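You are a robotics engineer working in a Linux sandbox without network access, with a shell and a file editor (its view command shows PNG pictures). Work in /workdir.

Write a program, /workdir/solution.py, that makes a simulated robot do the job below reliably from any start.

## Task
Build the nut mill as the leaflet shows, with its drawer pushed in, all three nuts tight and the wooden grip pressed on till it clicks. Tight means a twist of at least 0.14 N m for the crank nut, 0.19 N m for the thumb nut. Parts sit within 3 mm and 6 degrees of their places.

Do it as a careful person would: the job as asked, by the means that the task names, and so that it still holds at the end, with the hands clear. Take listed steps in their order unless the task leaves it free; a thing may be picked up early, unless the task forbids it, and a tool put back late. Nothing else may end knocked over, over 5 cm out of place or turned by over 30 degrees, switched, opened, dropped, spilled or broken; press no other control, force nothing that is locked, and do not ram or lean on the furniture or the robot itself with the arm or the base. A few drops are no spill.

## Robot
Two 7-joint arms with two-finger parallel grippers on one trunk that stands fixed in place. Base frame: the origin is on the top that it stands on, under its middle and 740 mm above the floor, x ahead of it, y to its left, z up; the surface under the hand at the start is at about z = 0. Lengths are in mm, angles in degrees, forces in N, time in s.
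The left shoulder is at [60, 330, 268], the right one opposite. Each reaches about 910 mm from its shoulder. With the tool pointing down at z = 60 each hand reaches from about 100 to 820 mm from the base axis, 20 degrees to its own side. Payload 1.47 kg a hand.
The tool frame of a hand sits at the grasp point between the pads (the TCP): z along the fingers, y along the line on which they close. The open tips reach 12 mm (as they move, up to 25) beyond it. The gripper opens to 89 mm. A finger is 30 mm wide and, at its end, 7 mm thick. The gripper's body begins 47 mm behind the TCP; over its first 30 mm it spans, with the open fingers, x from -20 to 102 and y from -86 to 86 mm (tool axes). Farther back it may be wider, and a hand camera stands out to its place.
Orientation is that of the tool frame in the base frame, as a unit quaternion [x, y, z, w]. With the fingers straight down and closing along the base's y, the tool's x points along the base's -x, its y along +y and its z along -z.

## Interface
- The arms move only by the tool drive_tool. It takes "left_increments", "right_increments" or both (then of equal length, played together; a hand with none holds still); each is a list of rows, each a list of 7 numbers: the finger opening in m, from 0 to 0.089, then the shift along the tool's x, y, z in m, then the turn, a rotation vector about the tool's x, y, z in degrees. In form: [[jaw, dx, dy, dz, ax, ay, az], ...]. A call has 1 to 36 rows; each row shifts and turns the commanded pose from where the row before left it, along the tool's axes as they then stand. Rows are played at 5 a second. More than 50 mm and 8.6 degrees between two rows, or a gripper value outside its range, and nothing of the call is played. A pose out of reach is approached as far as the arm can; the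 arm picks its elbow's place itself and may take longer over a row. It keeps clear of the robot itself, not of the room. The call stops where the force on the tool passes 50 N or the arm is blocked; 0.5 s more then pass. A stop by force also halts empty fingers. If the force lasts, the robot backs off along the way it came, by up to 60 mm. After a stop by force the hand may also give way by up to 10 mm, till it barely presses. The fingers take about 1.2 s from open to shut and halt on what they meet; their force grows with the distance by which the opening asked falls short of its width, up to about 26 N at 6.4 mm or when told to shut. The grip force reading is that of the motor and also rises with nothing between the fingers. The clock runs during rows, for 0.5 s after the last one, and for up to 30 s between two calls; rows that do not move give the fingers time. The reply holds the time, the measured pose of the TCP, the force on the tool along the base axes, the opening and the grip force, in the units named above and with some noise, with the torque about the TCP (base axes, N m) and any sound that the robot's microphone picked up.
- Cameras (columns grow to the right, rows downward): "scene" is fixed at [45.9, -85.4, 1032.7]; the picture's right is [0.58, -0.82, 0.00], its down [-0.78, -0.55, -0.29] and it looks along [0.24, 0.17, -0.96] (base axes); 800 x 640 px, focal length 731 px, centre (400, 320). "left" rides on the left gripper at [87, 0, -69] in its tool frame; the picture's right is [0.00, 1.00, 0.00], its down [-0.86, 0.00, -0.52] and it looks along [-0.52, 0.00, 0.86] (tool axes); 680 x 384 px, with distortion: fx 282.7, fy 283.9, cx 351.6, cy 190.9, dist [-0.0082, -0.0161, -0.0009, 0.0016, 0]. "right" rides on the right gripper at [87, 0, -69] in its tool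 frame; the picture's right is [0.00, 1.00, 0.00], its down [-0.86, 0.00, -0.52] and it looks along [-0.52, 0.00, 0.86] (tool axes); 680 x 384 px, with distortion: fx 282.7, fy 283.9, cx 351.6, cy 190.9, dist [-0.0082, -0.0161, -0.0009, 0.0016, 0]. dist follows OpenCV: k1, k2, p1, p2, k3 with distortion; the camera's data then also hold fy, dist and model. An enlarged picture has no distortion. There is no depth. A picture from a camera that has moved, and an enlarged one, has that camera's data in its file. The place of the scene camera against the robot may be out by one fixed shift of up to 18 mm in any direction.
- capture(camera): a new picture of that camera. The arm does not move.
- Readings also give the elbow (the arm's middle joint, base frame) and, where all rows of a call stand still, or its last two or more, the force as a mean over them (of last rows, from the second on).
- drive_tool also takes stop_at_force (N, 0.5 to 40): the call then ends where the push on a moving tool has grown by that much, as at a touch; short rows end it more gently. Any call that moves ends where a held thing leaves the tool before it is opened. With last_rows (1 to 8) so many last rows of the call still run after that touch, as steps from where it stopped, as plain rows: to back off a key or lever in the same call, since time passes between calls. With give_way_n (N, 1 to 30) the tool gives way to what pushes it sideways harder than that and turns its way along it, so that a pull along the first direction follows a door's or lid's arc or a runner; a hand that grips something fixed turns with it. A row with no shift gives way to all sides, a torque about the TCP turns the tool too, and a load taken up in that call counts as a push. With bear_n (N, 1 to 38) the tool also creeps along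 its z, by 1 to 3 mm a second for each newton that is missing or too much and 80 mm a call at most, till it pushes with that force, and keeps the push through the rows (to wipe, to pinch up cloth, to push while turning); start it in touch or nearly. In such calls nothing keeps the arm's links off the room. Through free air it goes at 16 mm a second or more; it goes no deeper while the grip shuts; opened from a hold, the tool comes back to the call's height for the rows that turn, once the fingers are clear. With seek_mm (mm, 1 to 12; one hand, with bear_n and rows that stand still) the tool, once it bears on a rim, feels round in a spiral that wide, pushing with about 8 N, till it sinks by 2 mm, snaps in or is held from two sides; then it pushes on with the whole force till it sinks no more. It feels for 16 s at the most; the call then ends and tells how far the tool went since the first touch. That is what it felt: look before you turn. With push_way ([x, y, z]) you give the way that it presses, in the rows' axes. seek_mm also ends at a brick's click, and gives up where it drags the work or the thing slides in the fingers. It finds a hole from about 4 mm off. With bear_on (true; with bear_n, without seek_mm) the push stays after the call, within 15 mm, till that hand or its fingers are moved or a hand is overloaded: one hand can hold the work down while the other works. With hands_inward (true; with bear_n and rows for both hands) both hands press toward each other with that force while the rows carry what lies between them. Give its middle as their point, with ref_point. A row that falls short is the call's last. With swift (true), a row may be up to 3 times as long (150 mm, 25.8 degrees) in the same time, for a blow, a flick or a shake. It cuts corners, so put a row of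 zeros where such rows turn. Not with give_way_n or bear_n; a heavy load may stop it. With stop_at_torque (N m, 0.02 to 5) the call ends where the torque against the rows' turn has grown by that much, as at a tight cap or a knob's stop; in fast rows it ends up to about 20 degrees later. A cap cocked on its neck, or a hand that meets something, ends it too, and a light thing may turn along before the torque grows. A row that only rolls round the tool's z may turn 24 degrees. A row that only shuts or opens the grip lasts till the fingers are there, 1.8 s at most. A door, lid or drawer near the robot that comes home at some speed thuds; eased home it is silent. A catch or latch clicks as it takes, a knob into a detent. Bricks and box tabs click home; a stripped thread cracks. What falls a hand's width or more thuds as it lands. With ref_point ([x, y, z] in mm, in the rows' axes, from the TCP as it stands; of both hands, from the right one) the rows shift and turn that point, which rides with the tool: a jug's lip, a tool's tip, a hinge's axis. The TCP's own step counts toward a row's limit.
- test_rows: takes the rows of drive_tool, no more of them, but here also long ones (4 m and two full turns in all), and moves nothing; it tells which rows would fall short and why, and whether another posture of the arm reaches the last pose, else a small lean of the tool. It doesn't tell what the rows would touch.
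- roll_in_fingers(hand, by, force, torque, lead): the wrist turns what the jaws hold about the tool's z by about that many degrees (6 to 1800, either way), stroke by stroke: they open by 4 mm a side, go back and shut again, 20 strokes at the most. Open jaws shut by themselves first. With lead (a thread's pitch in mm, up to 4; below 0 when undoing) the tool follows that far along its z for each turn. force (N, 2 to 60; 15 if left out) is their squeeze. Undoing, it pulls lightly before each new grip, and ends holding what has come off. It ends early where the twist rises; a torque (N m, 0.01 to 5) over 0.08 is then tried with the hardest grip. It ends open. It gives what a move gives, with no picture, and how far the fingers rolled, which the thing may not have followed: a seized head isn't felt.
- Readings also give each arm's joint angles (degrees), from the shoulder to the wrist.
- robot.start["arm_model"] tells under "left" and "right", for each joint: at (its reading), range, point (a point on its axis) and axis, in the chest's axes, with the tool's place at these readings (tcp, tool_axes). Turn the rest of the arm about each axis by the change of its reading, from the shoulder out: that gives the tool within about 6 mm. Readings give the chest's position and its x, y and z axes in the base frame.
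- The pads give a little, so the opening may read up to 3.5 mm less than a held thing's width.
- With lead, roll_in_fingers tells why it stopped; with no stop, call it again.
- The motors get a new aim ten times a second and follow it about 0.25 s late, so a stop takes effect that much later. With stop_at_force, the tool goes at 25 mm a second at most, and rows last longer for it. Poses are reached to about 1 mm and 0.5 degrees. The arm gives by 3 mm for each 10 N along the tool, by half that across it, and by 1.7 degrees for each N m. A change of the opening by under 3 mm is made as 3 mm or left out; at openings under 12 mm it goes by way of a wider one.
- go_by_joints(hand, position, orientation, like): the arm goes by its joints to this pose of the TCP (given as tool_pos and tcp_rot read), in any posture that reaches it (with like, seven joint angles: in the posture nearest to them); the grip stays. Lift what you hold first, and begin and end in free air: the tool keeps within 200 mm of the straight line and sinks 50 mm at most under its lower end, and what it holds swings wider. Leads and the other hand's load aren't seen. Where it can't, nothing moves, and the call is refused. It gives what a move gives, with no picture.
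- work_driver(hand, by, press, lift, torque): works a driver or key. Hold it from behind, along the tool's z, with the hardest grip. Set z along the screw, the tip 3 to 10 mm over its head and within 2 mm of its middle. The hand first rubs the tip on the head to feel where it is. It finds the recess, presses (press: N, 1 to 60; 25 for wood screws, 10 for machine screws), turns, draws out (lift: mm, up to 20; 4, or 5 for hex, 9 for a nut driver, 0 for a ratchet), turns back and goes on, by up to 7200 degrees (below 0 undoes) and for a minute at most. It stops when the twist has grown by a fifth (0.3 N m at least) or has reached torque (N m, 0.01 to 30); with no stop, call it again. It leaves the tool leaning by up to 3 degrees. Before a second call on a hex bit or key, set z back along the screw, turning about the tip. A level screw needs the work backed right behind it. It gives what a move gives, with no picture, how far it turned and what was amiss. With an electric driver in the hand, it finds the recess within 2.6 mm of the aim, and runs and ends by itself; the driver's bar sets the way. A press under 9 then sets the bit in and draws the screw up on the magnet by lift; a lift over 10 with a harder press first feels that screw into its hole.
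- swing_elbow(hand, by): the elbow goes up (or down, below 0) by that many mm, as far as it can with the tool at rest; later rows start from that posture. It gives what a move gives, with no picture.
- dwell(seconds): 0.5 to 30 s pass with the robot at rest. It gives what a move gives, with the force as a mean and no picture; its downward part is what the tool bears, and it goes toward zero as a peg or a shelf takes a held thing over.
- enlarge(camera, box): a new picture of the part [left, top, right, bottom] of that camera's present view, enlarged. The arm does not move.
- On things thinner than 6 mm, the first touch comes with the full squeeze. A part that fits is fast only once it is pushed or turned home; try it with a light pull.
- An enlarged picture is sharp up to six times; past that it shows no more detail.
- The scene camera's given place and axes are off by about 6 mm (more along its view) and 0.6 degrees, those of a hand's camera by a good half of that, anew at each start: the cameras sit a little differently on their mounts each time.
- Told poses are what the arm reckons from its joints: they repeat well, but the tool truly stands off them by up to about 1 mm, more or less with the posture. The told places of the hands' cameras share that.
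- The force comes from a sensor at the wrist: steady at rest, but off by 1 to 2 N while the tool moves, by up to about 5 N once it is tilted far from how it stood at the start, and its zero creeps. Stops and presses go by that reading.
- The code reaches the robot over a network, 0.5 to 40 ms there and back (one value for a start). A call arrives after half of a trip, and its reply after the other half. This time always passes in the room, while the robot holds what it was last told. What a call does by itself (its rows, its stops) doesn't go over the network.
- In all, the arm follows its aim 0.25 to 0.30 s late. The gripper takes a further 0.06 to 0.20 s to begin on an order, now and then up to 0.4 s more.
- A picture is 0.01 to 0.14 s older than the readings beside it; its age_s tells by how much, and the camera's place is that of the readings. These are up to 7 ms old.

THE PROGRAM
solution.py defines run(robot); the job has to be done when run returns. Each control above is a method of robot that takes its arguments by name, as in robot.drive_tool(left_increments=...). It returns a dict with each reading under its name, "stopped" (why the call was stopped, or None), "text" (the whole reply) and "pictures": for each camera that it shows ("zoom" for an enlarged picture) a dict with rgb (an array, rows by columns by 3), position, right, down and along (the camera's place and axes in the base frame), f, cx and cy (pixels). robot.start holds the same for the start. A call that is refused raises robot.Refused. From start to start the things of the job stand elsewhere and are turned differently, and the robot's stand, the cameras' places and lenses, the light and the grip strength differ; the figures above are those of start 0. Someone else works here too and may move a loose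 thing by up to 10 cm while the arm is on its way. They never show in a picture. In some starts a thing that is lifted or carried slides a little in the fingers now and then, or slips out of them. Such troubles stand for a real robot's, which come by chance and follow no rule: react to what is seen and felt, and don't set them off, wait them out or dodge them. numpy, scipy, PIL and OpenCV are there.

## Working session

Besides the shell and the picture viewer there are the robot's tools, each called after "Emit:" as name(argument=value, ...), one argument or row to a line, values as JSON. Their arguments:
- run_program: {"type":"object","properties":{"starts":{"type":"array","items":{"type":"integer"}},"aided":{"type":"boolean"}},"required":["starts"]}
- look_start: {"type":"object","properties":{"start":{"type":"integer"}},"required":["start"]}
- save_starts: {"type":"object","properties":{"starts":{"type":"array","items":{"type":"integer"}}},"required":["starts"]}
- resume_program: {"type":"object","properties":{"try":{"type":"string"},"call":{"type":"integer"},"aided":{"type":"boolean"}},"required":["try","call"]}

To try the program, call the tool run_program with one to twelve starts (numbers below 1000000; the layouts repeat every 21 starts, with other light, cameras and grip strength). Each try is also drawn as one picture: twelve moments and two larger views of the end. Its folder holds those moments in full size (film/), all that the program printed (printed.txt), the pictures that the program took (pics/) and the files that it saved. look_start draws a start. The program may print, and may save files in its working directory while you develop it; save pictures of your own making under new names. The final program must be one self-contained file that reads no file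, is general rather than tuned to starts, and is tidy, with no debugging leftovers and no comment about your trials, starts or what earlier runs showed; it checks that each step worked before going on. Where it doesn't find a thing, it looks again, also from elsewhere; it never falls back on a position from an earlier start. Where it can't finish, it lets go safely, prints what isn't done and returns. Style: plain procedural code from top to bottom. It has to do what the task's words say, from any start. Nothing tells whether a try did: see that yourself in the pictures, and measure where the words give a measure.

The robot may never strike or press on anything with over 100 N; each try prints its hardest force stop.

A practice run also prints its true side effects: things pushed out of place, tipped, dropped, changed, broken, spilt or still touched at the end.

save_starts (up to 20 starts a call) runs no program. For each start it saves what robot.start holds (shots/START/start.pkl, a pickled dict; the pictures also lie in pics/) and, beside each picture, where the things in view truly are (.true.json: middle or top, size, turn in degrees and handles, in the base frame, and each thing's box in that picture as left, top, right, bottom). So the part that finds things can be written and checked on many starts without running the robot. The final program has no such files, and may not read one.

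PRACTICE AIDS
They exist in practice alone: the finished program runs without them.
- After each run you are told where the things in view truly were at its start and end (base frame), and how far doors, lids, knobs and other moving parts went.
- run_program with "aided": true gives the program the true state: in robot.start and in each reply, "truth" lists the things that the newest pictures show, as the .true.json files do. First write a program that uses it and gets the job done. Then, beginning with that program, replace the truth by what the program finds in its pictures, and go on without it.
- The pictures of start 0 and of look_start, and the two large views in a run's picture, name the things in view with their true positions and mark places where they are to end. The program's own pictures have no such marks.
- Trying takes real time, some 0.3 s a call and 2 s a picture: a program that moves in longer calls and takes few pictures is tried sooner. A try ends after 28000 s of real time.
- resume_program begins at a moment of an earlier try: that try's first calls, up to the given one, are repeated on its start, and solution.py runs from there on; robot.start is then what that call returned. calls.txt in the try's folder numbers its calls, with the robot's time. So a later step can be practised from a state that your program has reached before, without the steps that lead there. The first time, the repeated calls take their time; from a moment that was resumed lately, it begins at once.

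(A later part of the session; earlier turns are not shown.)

```bash
cd /workdir; cat src/55_finding.py src/70_siting.py
```

```text
# ---------------------------------------------------------------------------------------------
# Finding things in wide views
# ---------------------------------------------------------------------------------------------

CELL = 5
LYING_TILT = {'grip': 82, 'hopper': 73, 'shaft': 96}
# Things that look much the same after half a turn, and the point that they turn about.
HALF_TURNS = {'drawer': (0, 9.8), 'crank': (37.5, 0), 'board': (0, 0)}


def half_turned(kind, pose):
    pivot = flat_pose(*HALF_TURNS[kind])
    return pose @ pivot @ turned((0, 0, 180)) @ inverse(pivot)


def stances(kind, fallen):
    """Rotations in which a part comes to rest."""
    turns = [(0, 0, 0)] + [(0, tilt, 0) for tilt in (-14, 12) if kind == 'crank']
    if kind == 'grip' or fallen and kind in (*ROUND, 'shaft'):
        turns.append((0, LYING_TILT.get(kind, 90), 0))
    elif fallen:
        turns += [(90, 0, 0), (-90, 0, 0)]
    if fallen and kind not in (*TWO_FACED, 'shaft'):
        turns.append((0, 166 if kind == 'crank' else 180, 0))
    return [spin(turn) for turn in turns]


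def level_cells(low, high, z=0):
    return np.stack(np.meshgrid(*map(np.arange, low, high, (CELL, CELL)), [z], indexing='ij'), -1)[:, :, 0]


def unexplained(work, view, margin=2.5):
    """Colours of the pixels that no known thing accounts for; the rest is -1."""
    known = [(shape_of(name), pose_of(work, name)) for name in work['things']]
    return np.where(silhouette(view, view['screens'] + known, margin), -1, colours(view).astype(np.int8))


def likely_places(kind, cells, views, images, count):
    """The cells that show the kind's colour in most views."""
    hits, seen = np.zeros((2, *cells.shape[:2]), np.float32)
    for view, image in zip(views, images):
        colour = pick_out(view, image, cells, -1)
        hits += colour == COLOUR_OF[kind]
        seen += colour >= 0
    size = np.mean((SHAPES[kind]['high'] - SHAPES[kind]['low'])[:2]) / CELL
    share = (hits / (seen + 0.5)) ** 2
    heat = cv2.GaussianBlur(share, (0, 0), 0.3 * size) - cv2.GaussianBlur(share, (0, 0), 0.8 * size)
    if size < 10:
        heat -= cv2.GaussianBlur(share, (0, 0), 1.2 * size)
    places, least = [], max(0.01, 0.1 * heat.max())
    while len(places) < count and heat.max() > least:
        row, column = np.unravel_index(heat.argmax(), heat.shape)
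        places.append(cells[row, column])
        cv2.circle(heat, (int(column), int(row)), int(0.6 * size) + 1, 0, -1)
    return places


def best_views(views, form, place, others):
    """The views that show best what may stand at the place, cut down to it."""
    reach = np.linalg.norm(form['high'] - form['low']) / 2 + 12
    box = place + np.array([(x, y, z) for x in (-reach, 0, reach) for y in (-reach, 0, reach) for z in (3, form['high'][2])])
    core, worth = (box + box.mean(0)) / 2, []
    for view in views:
        pixels, depth = project(view, core)
        shown = in_picture(view, pixels) & ~hidden(core, view['pose'][:3, 3], [*view['screens'], *others])
        worth.append(shown.mean() ** 2 * view['f'] / depth.mean())
    return [cropped(views[i], box) for i in np.argsort(worth)[::-1][:4] if worth[i] > 0.3 * max(worth)]


def colour_share(form, pose, colour, views):
    """How much of the shape's outline is filled with that colour."""
    hits = total = 0
    for view in views:
        inside = silhouette(view, [(form, pose)], -1) & ~silhouette(view, view['screens'])
        hits, total = hits + (colours(view)[inside] == colour).sum(), total + inside.sum()
    return hits / (total + 20)


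def colour_match(kind, pose, views):
    """How well the colours suit a part at that pose, from 0 to 1."""
    share = colour_share(SHAPES[kind], pose, COLOUR_OF[kind], views)
    knob = shape(SHAPES['drawer']['solids'][-1:])
    knob_seen = colour_share(knob, pose, BRASS, views) - colour_share(knob, pose, TABLE, views) if kind == 'drawer' else 1
    return min(1, (4 if kind in ('collar', 'shaft') else 2) * share) * np.clip(0.7 + 0.8 * knob_seen, 0.2, 1)


def rated(kind, form, pose, views, others, span=2):
    """The pose drawn onto the views, after its score."""
    play = np.array([3, 3, 3, 5, 5, 5]) if kind == 'crank' else 3 * LEVEL_PLAY
    pose, match = fit(form, pose, views, play, (1.5 * span, span, 2, 1.2, 0.8), others)
    return match * colour_match(kind, pose, views), pose


def try_at(work, kind, form, place, views, fallen):
    """The pose near the place in which the thing suits the views best, after its score."""
    others = things_near(work, place, None)
    views = best_views(views, form, place, others)
    size = np.linalg.norm((form['high'] - form['low'])[:2])
    grain, offers = max(1.5, size / 35), [(0, None)]
    for axes in stances(kind, fallen) if views else ():
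        yaws = range(0, 180 if kind == 'body' else 360, 8 if size > 80 else 15) if kind not in ROUND or abs(axes[2, 2]) < 0.9 else [0]
        poses = [resting(form, spin((0, 0, yaw)) @ axes, place) for yaw in yaws]
        pose = sweep(form, poses, views[:2], level_grid(8 + size / 8, grain), grain, others)[0]
        offers.append(rated(kind, form, pose, views, others, 2 * grain))
        if kind in HALF_TURNS:
            offers.append(rated(kind, form, half_turned(kind, offers[-1][1]), views, others))
        if kind in ('body', 'board'):
            offers += [rated(kind, form, find_near(form, pose, views, 26, 5, others)[0], views, others) for _, pose in offers[1:]]
    return max(offers, key=lambda offer: offer[0])


def offers_for(work, kind, form, views, images, fallen=False):
    """Poses in which such a thing may rest, after their scores."""
    low, high = work['table']
    if 'body' in work['things']:
        middle = pose_of(work, 'body')[:2, 3]
        low, high = np.maximum(low, middle - 700), np.minimum(high, middle + 700)
    height = {'body': 55, 'board': 8, 'crank': 12, 'grip': 14, 'spacer': 30}.get(kind, 0.8 * form['high'][2])
    cells = level_cells(low, high, min(height, 12) if fallen else height)
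    places = likely_places(kind, cells, views, images, 3 if np.ptp(form['edges'][:, :2]) > 80 else 10)
    return [try_at(work, kind, form, place * (1, 1, 0), views, fallen) for place in places]


def still_there(work, name, views):
    """Whether the views show the thing where it was last."""
    form, pose, others = form_of(work, name), pose_of(work, name), neighbours(work, name)
    views = best_views(views, form, middle_of(form, pose) - UP * form['high'][2] / 2, others)
    score, found = rated(kind_of(name), form, pose, views, others) if views else (0, pose)
    log('   still there', name, '%.2f' % score, gap_between(pose, found))
    if score > 0.15:
        note_pose(work, name, found, 1)
    return score > 0.15


def overlaps(work, name, pose):
    """Whether a thing at that pose would take the room of another part."""
    form = shape_of(name)
    return any(np.mean(distance_to(shape_of(other), carry(inverse(pose_of(work, other)) @ pose, surface(form))) < 2) > 0.3
               or distance_to(form, carry(inverse(pose), [middle_of(shape_of(other), pose_of(work, other))]))[0] < 0
               for other in work['things'] if other in PARTS)


def missing_part(work, kind):
    return next((name for name in PARTS if kind_of(name) == kind and name not in work['things']), None)


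def find_parts(work, views, fallen):
    """Adds the missing parts that the views show; gives the offers (score, pose, kind) that are too faint for that."""
    kinds = sorted({kind_of(name) for name in PARTS if name not in work['things']})
    images = [unexplained(work, view) for view in views] if kinds else []
    offers = [(*offer, kind) for kind in kinds for offer in offers_for(work, kind, SHAPES[kind], views, images, fallen)]
    for score, pose, kind in sorted(offers, key=lambda offer: -offer[0]):
        name = missing_part(work, kind)
        if name and score > 0.22 and not overlaps(work, name, pose):
            note_pose(work, name, pose, 2)
            log('   found', name, P(pose), '%.2f' % score)
    return [offer for offer in offers if 0.06 < offer[0] <= 0.22]


def find_stand(work, name, views):
    """Finds the mill's body or the board, with the parts that sit on it."""
    things = work['things']
    if name in things and still_there(work, name, views):
        return
    if name in things:
        group = {other: things.pop(other) for other in (*riders(work, name), name)}
    else:
        group = {part: {'on': name, 'seat': seat, 'doubt': 2} for part, seat in ON_BOARD.items() if name == 'board'}
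    form = dict(SHAPES[name], fitted=[(shape_of(part), thing['seat']) for part, thing in group.items() if part != name])
    offers = offers_for(work, name, form, views, [unexplained(work, view) for view in views])
    score, pose = max(offers, key=lambda offer: offer[0], default=(0, None))
    log('   found', name, pose is not None and P(pose), '%.2f' % score)
    if score > 0.08 or name in group:
        things.update(group)
    if score <= 0.08:
        raise RuntimeError(f'the {name} is not to be seen')
    if name == 'body' and name in group and pose[:3, 0] @ group[name]['pose'][:3, 0] < 0:
        pose = pose @ turned((0, 0, 180))
    note_pose(work, name, pose, 2)


def find_table(work, views):
    """Sets the bounds of the top that the views show; walls are taken to stand on them."""
    cells = level_cells((-100, -1000), (1000, 1200))
    blue = sum(pick_out(view, colours(view), cells, -1) == TABLE for view in views) > 0
    blue = cv2.morphologyEx(blue.astype(np.uint8), cv2.MORPH_OPEN, np.ones((7, 7)))
    labels, sizes = cv2.connectedComponentsWithStats(blue)[1:3]
    points = cells[np.isin(labels, 1 + np.flatnonzero(sizes[1:, 4] > 400))][:, :2]
    arms = np.vstack([arm_cloud(work, hand) for hand in HANDS])
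    low, high = (arms[:, :2] - arms[:, 3:] + 10).min(0), (arms[:, :2] + arms[:, 3:] - 10).max(0)
    points = np.vstack([points, (points[0, 0], low[1]), high])
    work['table'] = np.array([points.min(0), points.max(0)])


def find_leaflets(work, views):
    form, (near, far) = SHAPES['leaflet'], work['table']
    shifts = np.array([(x, y, 0) for x in np.arange(far[0] - 150, far[0] - 60, 6) for y in np.arange(near[1], far[1], 6)])
    inner, outer = form['edges'][::4, :3] * (0.94, 0.95, 0.9) + (0, 0, 12), form['edges'][::4, :3] * (1.1, 1.05, 1)
    for name in ('leaflet 1', 'leaflet 2'):
        scores = np.zeros(len(shifts))
        for view in views:
            a, b = (pick_out(view, colours(view), shifts[:, None] + points, -1) for points in (inner, outer))
            scores += ((a == PALE) & (b == TABLE)).sum(1) - (a == TABLE).sum(1)
        place = shifts[scores.argmax()]
        near_views = [cropped(view, corners(form, pose_at(place), 20)) for view in views]
        pose, match = fit(form, pose_at(place), near_views, 10 * LEVEL_PLAY, (12, 6, 3, 2))
        log('   leaflet', P(pose), match, scores.max())
        if match > 0.12 and scores.max() > 20:
            note_pose(work, name, pose, 3)
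        shifts = shifts[np.abs(shifts[:, 1] - place[1]) > 400]


def find_clutter(work, views):
    """Points on whatever else stands on the table: what several views show in front of it, and none as bare."""
    (x0, y0), (x1, y1) = work['table']
    top, images = shape([block(x0 + 15, x1 - 15, y0 + 15, y1 - 15, 0, 0)]), []
    for view in views:
        rows, columns = np.indices(view['rgb'].shape[:2])[:, ::4, ::4]
        inside = buried(top, onto_level(view, np.dstack([columns, rows])).reshape(-1, 3), -0.1).reshape(rows.shape)
        shadows = (colours(view) == DARK) & (unexplained(work, view, 14) < 0)
        images.append((unexplained(work, view, 4) > TABLE) & ~shadows & (cv2.resize(np.uint8(inside), view['rgb'].shape[1::-1]) > 0))
    cells = level_cells(*work['table'])
    height = np.zeros(cells.shape[:2], np.float32)
    for z in range(3, 125, 8):
        votes, spots = np.zeros(height.size), np.arange(height.size)
        for view, image in zip(views, images):
            points = cells.reshape(-1, 3)[spots] + (0, 0, z)
            votes[spots] += pick_out(view, image, points, False)
            bare = pick_out(view, colours(view), points, -1) == TABLE
            votes[spots[bare]], spots = 0, spots[~bare]
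        solid = cv2.morphologyEx(np.uint8(votes >= (2 if z < 90 else 3)).reshape(height.shape), cv2.MORPH_OPEN, np.ones((2, 2)))
        height[solid > 0] = z + 5
    work['height'] = height
    lowest = cv2.erode(height, np.ones((3, 3)))
    work['clutter'] = np.array([(*cells[i, j, :2], z, 4) for i, j in np.argwhere(height)
                                for z in np.arange(height[i, j], lowest[i, j] - 1, -8)]).reshape(-1, 4)
# ---------------------------------------------------------------------------------------------
# Giving the mill room: it is dragged by its posts till every step can be done on it
# ---------------------------------------------------------------------------------------------

PLINTH = block(-80, 80, -65, 65, 0, 6)
RUNWAY = block(-47, 47, -178, -65, 0, 6)
DRAWER_WAY = (flat_pose(0, -114, 12.5), flat_pose(0, -59, 12.5))
TRAIL = 120


def drag_outcome(side, vector):
    """How the mill moves, in its own axes, when a post is dragged: it trails like a cart."""
    post, back, poses = np.array([side * POST_X, 0.0, 0]), np.array([-side, 0.0, 0]), []
    for _ in range(10):
        trailing, post = post + TRAIL * back, post + vector / 10
        back = (trailing - post) / np.linalg.norm(trailing - post)
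        poses.append(flat_pose(*(post + POST_X * back)[:2], 0, bearing(-side * back)))
    return poses[4::5]


DRAGS = [(side, vector, drag_outcome(side, vector)) for side in (-1, 1) for angle in (0, 45, -45, 100, -100)
         for vector in [spin((0, 0, angle)) @ (side * 45, 0, 0)]]


def border_of(area):
    return frame(area['low'][0], area['high'][0], area['low'][1], area['high'][1], 0)[::4, :3]


def pushing_poses(y):
    """Tool poses, in the mill's axes, with the edge of the shut fingers toward the drawer's knob."""
    return [holding_pose((0, y, 21), 0, heading, 0) for heading in (90, 270)]


def forks(work, crank, cloud):
    """The poses, each after its cost, in which the helper's fingers stand on both sides of the crank's pin."""
    helper, pin = other_hand(work['builder']), carry(crank, (CRANK_THROW, 0, 0))
    shoulder, options = work['shoulder'][helper], []
    for aside in (0, -15, 15, -30, 30):
        heading = yaw_of(crank) + 180 + aside
        if abs(wrap(heading - bearing(pin - shoulder))) < 55:
            pose = pose_at((*pin[:2], 189.5), tool_axes(heading, 80)) @ pose_at((0, 0, -6))
            folded = max(240 - np.linalg.norm((carry(pose, (0, 0, -300)) - shoulder)[:2]), 0)
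            cost = max(awkwardness(work, helper, pose @ pose_at((0, 0, back)), 26, cloud) for back in (0, -50))
            options.append((cost + folded / 40 + abs(aside) / 40, pose))
    return ranked(options, lambda option: option[0])


def fork_cost(work, crank, cloud):
    return min((cost for cost, _ in forks(work, crank, cloud)), default=np.inf)


def drawer_hold_suits(work, mill, hold, cloud):
    return all(fits(work, work['builder'], mill @ pose @ hold, gape_for('drawer', hold), cloud, 50) for pose in DRAWER_WAY)


def hands_can_work(work, mill, cloud):
    """Whether the hands have the room and the reach for the drawer and the nuts with the mill at that pose."""
    hand = work['builder']
    nuts = [[mill @ holding_pose((x, 0, 138), 26, heading, 0) for heading in range(0, 360, 45)] for x in (-POST_X, POST_X)]
    return (any(drawer_hold_suits(work, mill, hold, cloud) for hold in upright_holds('drawer', 0))
            and any(fits(work, hand, mill @ pose, 0, cloud, 50) for pose in pushing_poses(-140))
            and all(hand_room(work, pose, 35, cloud) > 4 for poses in nuts for pose in poses)
            and all(any(awkwardness(work, hand, pose, 35, cloud) < 4 for pose in poses) for poses in nuts)
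            and any(fork_cost(work, mill @ turned((0, 0, yaw)), cloud) < 5 for yaw in range(0, 360, 30)))


def plan_drags(work):
    """The fewest drags that give the mill room, as a list of indices into DRAGS."""
    loose = loose_parts(work)
    cloud = obstacles(work, ['body', *loose])
    low, middle, high = (gap_map(work, cloud[cloud[:, 2] >= z]) for z in (0, 125, 210))
    centres = np.array([middle_of(shape_of(name), pose_of(work, name)) for name in loose])
    sizes = np.array([np.linalg.norm((shape_of(name)['high'] - shape_of(name)['low'])[:2]) / 2.4 for name in loose])
    posts = np.array([(-POST_X, 0, 0), (POST_X, 0, 0)])

    def spots(mills, points):
        return np.einsum('nij,kj->nki', mills[:, :3, :3], points) + mills[:, None, :3, 3]

    def gap(grid, mills, points):
        return grid[cell_of(work, grid, spots(mills, points))].min(1)

    def reach(mills, hand, points):
        return np.linalg.norm((spots(mills, points) - work['shoulder'][hand])[..., :2], axis=-1)

    def swept(mills, area):
        local = np.einsum('nji,nkj->nki', mills[:, :2, :2], centres[:, :2] - mills[:, None, :2, 3])
        beyond = np.maximum(area['low'][:2] - local, local - area['high'][:2])
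        return np.linalg.norm(beyond.clip(0), axis=-1) < sizes + 15

    def roomy(mills, spare):
        near = reach(mills, work['builder'], posts)
        return ((gap(low, mills, border_of(RUNWAY)) > 4 + spare) & (gap(high, mills, posts) > 116 + spare)
                & (near.min(1) > 255 + spare) & (near.max(1) < 610 - spare)
                & (reach(mills, other_hand(work['builder']), posts).mean(1) < 940 - spare))

    mills, plans, cleared = pose_of(work, 'body')[None], [[]], np.zeros((1, len(loose)), bool)
    best, least, seen = None, np.inf, set()
    while len(mills) and len(plans[0]) < min(least, 12):
        costs = len(plans[0]) + 1.5 * (cleared | swept(mills, RUNWAY)).sum(1) * bool(plans[0])
        costs[~roomy(mills, 14 if plans[0] else 0)] = np.inf
        for i in np.argsort(costs)[:12]:
            if costs[i] < least and hands_can_work(work, mills[i], cloud):
                best, least = plans[i], costs[i]
        onward, room = [], np.minimum(gap(low, mills, border_of(PLINTH)) - 1, 16)
        for number, (side, _, (half, whole)) in enumerate(DRAGS):
            post, ends = posts[[(side + 1) // 2]], mills @ whole
            able = (gap(low, mills @ half, border_of(PLINTH)) >= room) & (gap(low, ends, border_of(PLINTH)) >= room)
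            for at in (mills, ends):
                able &= (gap(middle, at, post) > 55) & (np.abs(reach(at, work['builder'], post)[:, 0] - 440) < 240)
            more = cleared | swept(mills @ half, PLINTH) | swept(ends, PLINTH)
            onward += [(more[i].sum(), ends[i], plans[i] + [number], more[i]) for i in np.flatnonzero(able)]
        fresh = []
        for _, mill, plan, more in sorted(onward, key=lambda option: option[0]):
            key = (round(mill[0, 3] / 18), round(mill[1, 3] / 18), round(yaw_of(mill) / 12))
            if key not in seen:
                seen.add(key)
                fresh.append((mill, plan, more))
        mills, plans, cleared = np.array([f[0] for f in fresh]), [f[1] for f in fresh], np.array([f[2] for f in fresh])
    if best is None:
        raise RuntimeError('there is no place to work on the mill')
    return best


def drag(work, side, vector):
    hand, mill = work['builder'], pose_of(work, 'body')
    cloud, others, way = obstacles(work), obstacles(work, ['body']), mill[:3, :3] @ vector
    holds = [holding_pose((side * POST_X, 0, 80), 8, bearing(vector) + heading, 0) for heading in ANY_WAY]

    def cost(hold):
        return (awkwardness(work, hand, mill @ hold, 22, cloud, 80) + awkwardness(work, hand, shifted(mill @ hold, way), 22, others, 80)
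                + 3 * abs(hold[:3, 0] @ vector) / np.linalg.norm(vector))

    work['jaw'][hand] = 22
    for hold in ranked(holds, cost)[:5]:
        if travel(work, hand, shifted(mill @ hold, 85 * UP), [mill @ hold, shifted(mill @ hold, way)]):
            break
    else:
        raise RuntimeError('the post cannot be reached')
    expect(work, hand, 'body', 6, 5)
    mill = pose_of(work, 'body')
    settle(work, hand, shifted(mill @ hold, 70 * UP), 0.5)
    if push_to(work, hand, mill @ hold, 6) > 3:
        raise RuntimeError('something is in the way of the fingers at the post')
    set_jaw(work, hand, 0)
    short = push_to(work, hand, shifted(mill @ hold, way), 24)
    show(work, hand, 'dragged %.1f' % short)
    set_jaw(work, hand, 22)
    rise(work, hand, 100)
    note_pose(work, 'body', mill @ drag_outcome(side, vector * (1 - short / np.linalg.norm(vector)))[-1], 5)
    expect(work, hand, 'body', 18, 15)


def in_the_way(work, area, margin):
    """The loose parts within the margin of some points of the table."""
    gaps = gap_map(work, area)
    return [name for name in loose_parts(work)
            if gaps[cell_of(work, gaps, carry(pose_of(work, name), surface(shape_of(name))))].min() < margin]


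def site_mill(work):
    """Drags the mill to where it has room, and clears the drawer's way into it."""
    for _ in range(40):
        plan, mills = plan_drags(work), [pose_of(work, 'body')]
        for number in plan:
            mills += [mills[-1] @ pose for pose in DRAGS[number][2]]
        area = np.vstack([carry(mill, surface(shape([PLINTH]))) for mill in mills[1:]] + [carry(mills[-1], surface(shape([RUNWAY])))])
        work['kept free'] = np.c_[area, np.zeros(len(area))]
        blockers = [name for name in in_the_way(work, area, 14 if plan else 6) if plan or name != 'drawer']
        log('   plan', plan, 'to', P(mills[-1]), 'blockers', blockers)
        if blockers:
            move_aside(work, blockers[0])
        elif plan:
            park(work, other_hand(work['builder']))
            drag(work, *DRAGS[plan[0]][:2])
        else:
            return
    raise RuntimeError('the mill does not get to where it has room')
```

```bash
cd /workdir; cat dev/rig.py dev/vw.py; for s in 58; do grep -v '^ *File\|~~\|\^\^\|no route\|refused' runs/040_start$s/log.txt | cut -c1-180 | tail -75; done
```

```text
"""Dev rig: loads src/*.py into one namespace, logs calls, keeps views, checkpoints."""
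import os
for _v in ('OMP_NUM_THREADS','OPENBLAS_NUM_THREADS'): os.environ[_v]='1'
import resource, glob, pickle, time, sys, traceback
for _f in sorted(glob.glob('/workdir/src/[0-9]*.py')): exec(compile(open(_f).read(), _f, 'exec'))
cv2.setNumThreads(1)
np.set_printoptions(precision=1, suppress=True, linewidth=200)
LOG = None
def log(*a):
    global LOG
    if LOG is None: LOG = open('log.txt', 'a', buffering=1)
    print(*a, file=LOG)
_call, _look, _look_wide, _attempt = call, look, look_wide, attempt
T0 = time.time(); CAP = 3300
def call(work, control, **k):
    if time.time() - T0 > CAP: raise SystemExit('real time cap')
    r = _call(work, control, **k); work['calls'] = work.get('calls', 0) + 1
    if r.get('truth') and control == 'enlarge': work['truth'] = r['truth']
    if control == 'test_rows' and 'every row' not in r['text']: log('   test_rows:', r['text'][:200].replace('\n', ' '))
    for l in r['text'].split('\n'):
        if control not in ('test_rows', 'enlarge', 'capture') and not l.startswith(('left_', 'right_', 'chest', 'time', 'stops so far', 'head pan', 'hardest press', 'fingers rolled', 'strokes', 'left joints', 'right joints')) and l.strip() and ('changed by as much' not in l or k.get('stop_at_force', 0) > 10): log('   #%d %s:' % (work['calls'], control), l[:230])
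    return r
def keep(work, v, tag=''):
    v['id'] = work['calls']; os.makedirs('views', exist_ok=True)
    jpg = cv2.imencode('.jpg', v['rgb'], [cv2.IMWRITE_JPEG_QUALITY, 96, cv2.IMWRITE_JPEG_SAMPLING_FACTOR, cv2.IMWRITE_JPEG_SAMPLING_FACTOR_444])[1]
    pickle.dump(dict(view=dict(v, rgb=jpg), things=work['things'], lens=work['lens'], readings={k: x for k, x in work['readings'].items() if k.endswith(('pos', 'rot', 'opening'))}), open('views/%04d%s.pkl' % (work['calls'], tag), 'wb'))
    return v
def load_view(f):
    d = pickle.load(open(f, 'rb')); d['view']['rgb'] = cv2.imdecode(d['view']['rgb'], 1); return d
def look(work, hand, points): return keep(work, _look(work, hand, points))
def look_wide(work, hand): return keep(work, _look_wide(work, hand), 'w')
def truth_of(work, name):
    f, p = shape_of(name), pose_of(work, name); lo, hi = extent(f, p); m = (lo + hi) / 2
    c = [np.array(o['centre']) - m for o in work.get('truth', ()) if KINDS.get(o['name']) == kind_of(name)]
    h = work['things'][name].get('hand'); A = tool_pose(work, h)[:3, :3] if h else np.eye(3)
    return 'true %s' % (A.T @ min(c, key=np.linalg.norm)) if c else ''
def attempt(work, step, *a):
    log('STEP', getattr(step, '__name__', None) or step.keywords['name'], work.get('calls', 0), 'MB', resource.getrusage(0).ru_maxrss // 1024)
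    try: return _attempt(work, step, *a)
    except BaseException:
        log(traceback.format_exc()); checkpoint(work, 'crash'); raise
def show(work, hand, tag=''):
    r = work['readings']; p = tool_pose(work, hand)
    log('#%d' % work.get('calls', 0), tag, 't%.0f' % r['time'], p[:3, 3], 'h%.0f' % bearing(p[:3, 0]), 'F', r[hand + '_wrist_force'], 'op', r[hand + '_opening'], 'cpu%.0f' % time.process_time())
def P(p): return '%s y%.1f t%.1f' % (p[:3, 3], bearing(p[:3, 0]), angle_between(p[:3, 2], (0, 0, 1)))
def checkpoint(work, tag):
    os.makedirs('state', exist_ok=True)
    d = {k: v for k, v in work.items() if k != 'robot'}; d['readings'] = {k: v for k, v in work['readings'].items() if k != 'pictures'}
    pics = {h: dict(p, rgb=p['rgb'].shape) for h, p in work['robot'].start['pictures'].items()}
    pickle.dump((d, pics), open('state/%s.pkl' % tag, 'wb'))
    log('CHECKPOINT', tag, 'call', work.get('calls', 0))
class _R:
    class Refused(Exception): pass
def restore(robot, run, tag):
    work, pics = pickle.load(open('/workdir/runs/%s/state/%s.pkl' % (run, tag), 'rb'))
    pics = {h: dict(p, rgb=np.zeros(p['rgb'], 'u1')) for h, p in pics.items()}
    if robot is None:
        robot = _R(); robot.start = work['readings']; robot.test_rows = lambda **k: {'text': 'every row is in reach'}
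    robot.start['pictures'] = pics
    return dict(work, robot=robot, readings=robot.start)
def draw(v, items, s=1.5, gain=1.5, others=()):
    im = cv2.resize(np.clip(v['rgb'][:, :, ::-1] * float(gain), 0, 255).astype('u1'), None, fx=s, fy=s, interpolation=cv2.INTER_CUBIC)
    for i, (form, pose) in enumerate(items):
        for p in visible_edges(form, pose, v, [*others, *items[:i], *items[i + 1:]])[1]:
            cv2.circle(im, tuple(np.round(((p + .5) * s - .5) * 16).astype(int)), 16, [(0, 0, 255), (0, 255, 0), (255, 0, 255)][i % 3], -1, cv2.LINE_AA, 4)
    return im
KINDS = {'mill body': 'body', 'meal drawer': 'drawer', 'burr ring': 'ring', 'cone shaft': 'shaft', 'brass hopper': 'hopper', 'bridge bar': 'bar', 'nylon bush': 'bush', 'knurled collar': 'collar', 'crank arm': 'crank', 'long spacer': 'spacer', 'wooden grip': 'grip', 'crank nut': 'crank nut', 'thumb nut': 'thumb nut', 'parts board': 'board'}
"""vw.py run cols width id[:names]... : montage of saved views with overlays (run = 029 or 029_start1)"""
exec(open('/workdir/dev/rig.py').read())
sys.path.insert(0,'/workdir/dev'); from mont import mont
def load(run,i):
    fs=sorted(glob.glob(sorted(glob.glob('/workdir/runs/%s*'%run))[0]+'/views/*.pkl')); f=[f for f in fs if int(os.path.basename(f)[:4])>=int(i)][0]
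    d=load_view(f); d['work']=dict(things=d['things'],readings=d['readings']); return d
if __name__=='__main__':
    ims=[]
    for a in sys.argv[4:]:
        i,*names=a.split(':'); d=load(sys.argv[1],i); w=d['work']
        names=list(w['things']) if names==['all'] else [n.replace('_',' ') for n in names]
        im=draw(d['view'],[(shape_of(n),pose_of(w,n)) for n in names if n in w['things'] and len(shape_of(n)['edges'])]); cv2.putText(im,str(d['view']['id']),(5,25),0,.9,(0,255,255),2); ims.append(im)
    mont(ims,'/workdir/dev/m.png',int(sys.argv[2]),int(sys.argv[3]),1)
STEP grip 1007 MB 290
   crank [370.2 348.1 156.5] y-147.1 t0.5 0.71
   measure grip [229.3 -44.6   9.4] y-124.3 t82.0 moved [-0.8  0.3 -0. ] 0.6 score ['0.59']
#1019 gripped grip t1704 [215.6 -65.   28.9] h-124 F [-0.5, -1.5, -0.2] op 25.5 cpu210
   held grip [ 0.1 -0.   0. ] 0.52
   peek [39.8 -0.3 -5.2]
   aim pin [368.6 347.1 158. ] y-147.1 t0.0 moved [-1.6 -1.  -0. ] 0.0 0.75
   slid? grip [-0.1  0.  -0.1] [0. 0. 0.] 0.69 [-0.1  0.  -0.2] [ 0.  -0.   0.1] 0.69 true [-0.1 -0.2  0.3]
#1036 down grip short -2.5 t1724 [305.3 290.6 194.5] h93 F [-1.5, -2.0, 1.3] op 25.5 cpu212
   seated grip [-0.9 -0.2  0.6] tilt 0.0 0.41 1.00
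CHECKPOINT step14 call 1039
STEP press_grip 1039 MB 290
   #1047 drive_tool: stopped in row 10 (left hand): the force on the tool changed by as much as was asked; the commanded pose now lies on the row's line, as far along as the tool g
#1047 pressed 26.8 t1739 [305.6 305.3 229.8] h0 F [-1.9, -2.9, 3.7] op 0.0 cpu213
   #1051 drive_tool: stopped in row 10 (left hand): the force on the tool changed by as much as was asked; the commanded pose now lies on the row's line, as far along as the tool g
#1051 pressed 33.3 t1745 [306.1 304.7 228.3] h0 F [-1.0, -1.7, 4.2] op 0.0 cpu213
   #1055 drive_tool: stopped in row 11 (left hand): the force on the tool changed by as much as was asked; the commanded pose now lies on the row's line, as far along as the tool g
#1055 pressed 41.0 t1750 [304.5 304.2 228. ] h-0 F [-2.1, -2.9, 5.3] op 0.0 cpu214
MISHAP the grip does not click
CHECKPOINT mishap1056 call 1056
STEP make_safe 1056 MB 290
STEP survey 1056 MB 290
   still there body 0.35 1.0394451567274579
   still there board 0.48 0.3249799468104484
STEP press_grip 1137 MB 290
   #1141 drive_tool: stopped in row 10 (left hand): the force on the tool changed by as much as was asked; the commanded pose now lies on the row's line, as far along as the tool g
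#1141 pressed 25.5 t1804 [305.2 303.6 228.5] h-0 F [-0.7, -2.0, 3.3] op 0.0 cpu224
   #1145 drive_tool: stopped in row 10 (left hand): the force on the tool changed by as much as was asked; the commanded pose now lies on the row's line, as far along as the tool g
#1145 pressed 32.6 t1810 [305.3 304.2 227.6] h-0 F [-0.8, -2.1, 4.0] op 0.0 cpu224
   #1149 drive_tool: stopped in row 11 (left hand): the force on the tool changed by as much as was asked; the commanded pose now lies on the row's line, as far along as the tool g
#1149 pressed 40.2 t1815 [306.1 303.7 227.2] h0 F [-1.3, -2.9, 5.2] op 0.0 cpu224
MISHAP the grip does not click
CHECKPOINT mishap1150 call 1150
STEP make_safe 1150 MB 290
STEP survey 1150 MB 290
   still there body 0.32 0.18591327495188073
   still there board 0.63 0.6674923739185742
STEP press_grip 1228 MB 290
   #1232 drive_tool: stopped in row 10 (left hand): the force on the tool changed by as much as was asked; the commanded pose now lies on the row's line, as far along as the tool g
#1232 pressed 25.1 t1868 [305.6 304.5 228.1] h0 F [-1.2, -2.1, 3.5] op 0.0 cpu234
   #1236 drive_tool: stopped in row 10 (left hand): the force on the tool changed by as much as was asked; the commanded pose now lies on the row's line, as far along as the tool g
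#1236 pressed 32.6 t1873 [305.8 304.1 227.6] h0 F [-0.9, -1.9, 4.1] op 0.0 cpu234
   #1240 drive_tool: stopped in row 12 (left hand): the force on the tool changed by as much as was asked; the commanded pose now lies on the row's line, as far along as the tool g
#1240 pressed 39.9 t1879 [305.9 304.  226.9] h-0 F [-0.9, -2.1, 5.5] op 0.0 cpu234
MISHAP the grip does not click
CHECKPOINT mishap1241 call 1241
STEP make_safe 1241 MB 290
STEP survey 1241 MB 290
   still there body 0.30 0.38257109690753627
   still there board 0.54 0.1950781632091568
STEP press_grip 1323 MB 290
   #1327 drive_tool: stopped in row 10 (left hand): the force on the tool changed by as much as was asked; the commanded pose now lies on the row's line, as far along as the tool g
#1327 pressed 25.1 t1935 [305.8 303.9 228.1] h0 F [-0.7, -2.2, 4.0] op 0.0 cpu244
   #1331 drive_tool: stopped in row 11 (left hand): the force on the tool changed by as much as was asked; the commanded pose now lies on the row's line, as far along as the tool g
#1331 pressed 32.4 t1940 [305.9 303.5 227.4] h0 F [-1.1, -2.5, 4.7] op 0.0 cpu245
   #1335 drive_tool: stopped in row 12 (left hand): the force on the tool changed by as much as was asked; the commanded pose now lies on the row's line, as far along as the tool g
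#1335 pressed 40.3 t1946 [306.6 301.3 227.3] h-0 F [-0.7, -1.8, 5.1] op 0.0 cpu245
MISHAP the grip does not click
CHECKPOINT mishap1336 call 1336
STEP make_safe 1336 MB 290
STEP survey 1336 MB 290
   still there body 0.31 0.26704267631224426
   still there board 0.45 0.4613225560704657
STEP press_grip 1415 MB 290
   #1419 drive_tool: stopped in row 10 (left hand): the force on the tool changed by as much as was asked; the commanded pose now lies on the row's line, as far along as the tool g
#1419 pressed 25.2 t1998 [306.2 303.9 228.2] h-0 F [-0.6, -2.6, 3.2] op 0.0 cpu255
   #1423 drive_tool: stopped in row 11 (left hand): the force on the tool changed by as much as was asked; the commanded pose now lies on the row's line, as far along as the tool g
#1423 pressed 32.0 t2003 [305.9 303.8 227. ] h-0 F [-0.6, -2.9, 4.8] op 0.0 cpu255
   #1427 drive_tool: stopped in row 12 (left hand): the force on the tool changed by as much as was asked; the commanded pose now lies on the row's line, as far along as the tool g
#1427 pressed 39.9 t2009 [306.6 300.9 226.9] h-0 F [-0.8, -2.0, 5.0] op 0.0 cpu255
MISHAP the grip does not click
CHECKPOINT mishap1428 call 1428
STEP make_safe 1428 MB 290
STEP park 1428 MB 290
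STEP park 1429 MB 290
```

```bash
cd /workdir; grep -n "heard" runs/040_start*/log.txt | cut -c1-200; for s in 42 53; do grep -A22 "STEP grip" runs/040_start$s/log.txt | grep -v 'no route\|refused' | cut -c1-170; done; ls runs/040_start58; ls runs/040_start58/film
```

```text
runs/040_start42/log.txt:245:   #824 drive_tool: heard: snap
runs/040_start45/log.txt:254:   #847 drive_tool: heard: thud
runs/040_start52/log.txt:270:   #935 go_by_joints: heard: thud, thud
runs/040_start53/log.txt:346:   #1115 drive_tool: heard: snap
STEP grip 762 MB 286
   crank [352.2  51.2 156.6] y-84.7 t0.1 0.58
   measure grip [ 149.8 -310.4    9.4] y7.4 t82.0 moved [-0.6  0.1 -0. ] -2.7 score ['0.52']
#774 gripped grip t1411 [ 176.8 -306.9   33. ] h8 F [1.1, -0.2, -0.9] op 26.0 cpu117
   held grip [0.  0.2 0. ] 0.85
   slid? grip [ 0. -0.  0.] [-0. -0. -0.] 0.74 [ 1. -0.  2.] [-0.  6. -0.] 0.74 true [ 0.4 -1.   0.4]
#789 set down grip short -0.5 t1427 [ 271.2 -168.3   29.8] h-59 F [0.7, -0.5, -0.8] op 26.0 cpu119
   measure grip [ 281.1 -186.5   -0. ] y-60.0 t0.0 moved [ 1.1 -1.5 -0. ] 0.0 score ['0.59']
#802 gripped grip t1443 [ 281.2 -186.5   43.9] h-60 F [0.9, -0.4, -0.7] op 26.0 cpu120
   held grip [0.1 0.1 0. ] 0.36
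   peek [-60.5  -0.3  -6.2]
   aim pin [352.9  49.9 158. ] y-84.7 t0.0 moved [ 0.7 -1.2 -0. ] 0.0 0.90
   slid? grip [ 0.   0.  -0.1] [ 0. -0. -0.] 0.82 [ 0.5  0.1 -0.5] [-0.3 -0.3  0. ] 0.84 true [-0.7 -0.5 -0. ]
#817 down grip short -0.1 t1457 [360.5 -25.4 213.6] h-10 F [0.9, 0.2, 1.6] op 26.0 cpu121
   seated grip [-0.1 -0.5 -0.7] tilt 0.0 0.47 1.00
CHECKPOINT step14 call 820
STEP press_grip 820 MB 286
   #824 drive_tool: heard: snap
   #824 drive_tool: stopped in row 11 (left hand): the force on the tool changed by as much as was asked; the commanded pose now lies on the row's line, as far along as t
#824 pressed 24.1 t1467 [362.3 -28.4 227.1] h-45 F [0.1, 1.4, 3.6] op 0.0 cpu121
CHECKPOINT step15 call 825
STEP point_crank 825 MB 286
   crank [351.3  52.9 158. ] y-84.5 t6.0 0.58
STEP grip 1072 MB 290
   crank [400.3  71.2 157.2] y-86.9 t0.1 0.62
   measure grip [ 294.4 -196.2    9.4] y-113.7 t82.0 moved [-0.1 -0.7 -0. ] 0.2 score ['0.67']
#1091 gripped grip t1916 [ 284.6 -219.1   28.3] h-114 F [0.0, 0.0, 0.2] op 25.6 cpu173
   held grip [ 0.1 -0.1  0. ] 0.49
   peek [39.3 -0.5 -5.7]
   aim pin [399.7  69.  158. ] y-86.9 t0.0 moved [-0.6 -2.3 -0. ] -0.0 0.76
   slid? grip [-0.  -0.  -0.1] [-0. -0. -0.] 0.72 [ 0.2  0.  -0.4] [-0.  -0.1 -0.1] 0.74 true [-0.6  0.1  0.1]
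#1104 down grip short -1.9 t1931 [400.3 -21.9 195.3] h81 F [-0.4, 0.0, 0.3] op 25.6 cpu174
   seated grip [-1.   0.2  2. ] tilt 0.0 0.41 1.00
CHECKPOINT step14 call 1107
STEP press_grip 1107 MB 290
   #1115 drive_tool: heard: snap
   #1115 drive_tool: stopped in row 11 (left hand): the force on the tool changed by as much as was asked; the commanded pose now lies on the row's line, as far along as 
#1115 pressed 24.2 t1947 [405.8  -9.7 227.2] h-45 F [-0.8, 0.7, 4.4] op 0.0 cpu175
CHECKPOINT step15 call 1116
STEP point_crank 1116 MB 290
   crank [399.8  67.5 157.9] y-87.2 t6.1 0.58
#1124 turned -68 None t1966 [330.   34.9 213.1] h-45 F [-2.2, -2.3, 1.3] op 25.6 cpu178
   crank [398.2  70.6 157.9] y-147.8 t0.0 0.24
#1133 turned -7 None t1980 [329.3  38.  212.9] h-45 F [-0.4, -0.6, 0.1] op 25.6 cpu180
   crank [396.6  70.8 158. ] y-153.2 t0.0 0.42
CHECKPOINT step16 call 1137
calls.txt
film
film.png
log.txt
pics
printed.txt
solution.py
state
views
00_0s.png
01_34s.png
02_150s.png
03_209s.png
04_328s.png
05_454s.png
06_695s.png
07_955s.png
08_1195s.png
09_1396s.png
10_1725s.png
11_2012s.png
```

```bash
cd /workdir; cat runs/040_start58/printed.txt | cut -c1-260 | tail -40; python dev/vw.py 040_start58 3 1500 1009:crank 1030:crank:grip 1033:grip 1039:grip:crank; sed -n 1030,1050p runs/040_start58/calls.txt | cut -c1-200
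```

```text
At 529 s: there is no place to set the thumb nut 1 down.
At 1752 s: the grip does not click.
At 1817 s: the grip does not click.
At 1880 s: the grip does not click.
At 1947 s: the grip does not click.
At 2010 s: the grip does not click.
Not done: pressing the grip on, turning the crank to its place
1030 1716.3 s enlarge
1031 1717.5 s drive_tool
1032 1718.5 s drive_tool
1033 1719.4 s drive_tool
1034 1720.4 s drive_tool
1035 1721.3 s drive_tool
1036 1723.7 s drive_tool
1037 1724.8 s drive_tool
1038 1727.2 s drive_tool
1039 1727.2 s enlarge
1040 1729.1 s go_by_joints
1041 1730.8 s go_by_joints
1042 1732.5 s go_by_joints
1043 1734.1 s go_by_joints
1044 1735.1 s go_by_joints
1045 1736.9 s drive_tool
1046 1736.9 s test_rows
1047 1739.4 s drive_tool
1048 1740.9 s drive_tool
1049 1742.0 s go_by_joints
1050 1742.0 s test_rows
```

View /workdir/dev/m.png

```text
read_image /workdir/dev/m.png failed: ret.returncode=1, ret.stderr=b'convert: the picture is 4500x1700 pixels; each side may be at most 4096\n'
```

```bash
cd /workdir; python dev/vw.py 040_start58 2 700 1009:crank 1028:crank:grip 1030:grip 1039:grip:crank; cat dev/mont.py
```

```text
import cv2,numpy as np,sys
def mont(files,out,cols=4,w=400,gain=1.6):
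    ims=[]
    for a in files:
        im=cv2.imread(a) if isinstance(a,str) else a
        im=np.clip(im*float(gain),0,255).astype('u1')
        im=cv2.resize(im,(w,int(im.shape[0]*w/im.shape[1])),interpolation=cv2.INTER_AREA)
        if isinstance(a,str): cv2.putText(im,a.split('/')[-1][:-4],(4,14),0,0.45,(0,255,255),1)
        ims.append(im)
    h=max(i.shape[0] for i in ims)
    ims=[np.pad(i,((0,h-i.shape[0]),(0,0),(0,0))) for i in ims]
    while len(ims)%cols: ims.append(ims[0]*0)
    cv2.imwrite(out,np.vstack([np.hstack(ims[i:i+cols]) for i in range(0,len(ims),cols)]))
if __name__=='__main__':
    mont(sys.argv[5:],sys.argv[1],int(sys.argv[2]),int(sys.argv[3]),float(sys.argv[4]))
```

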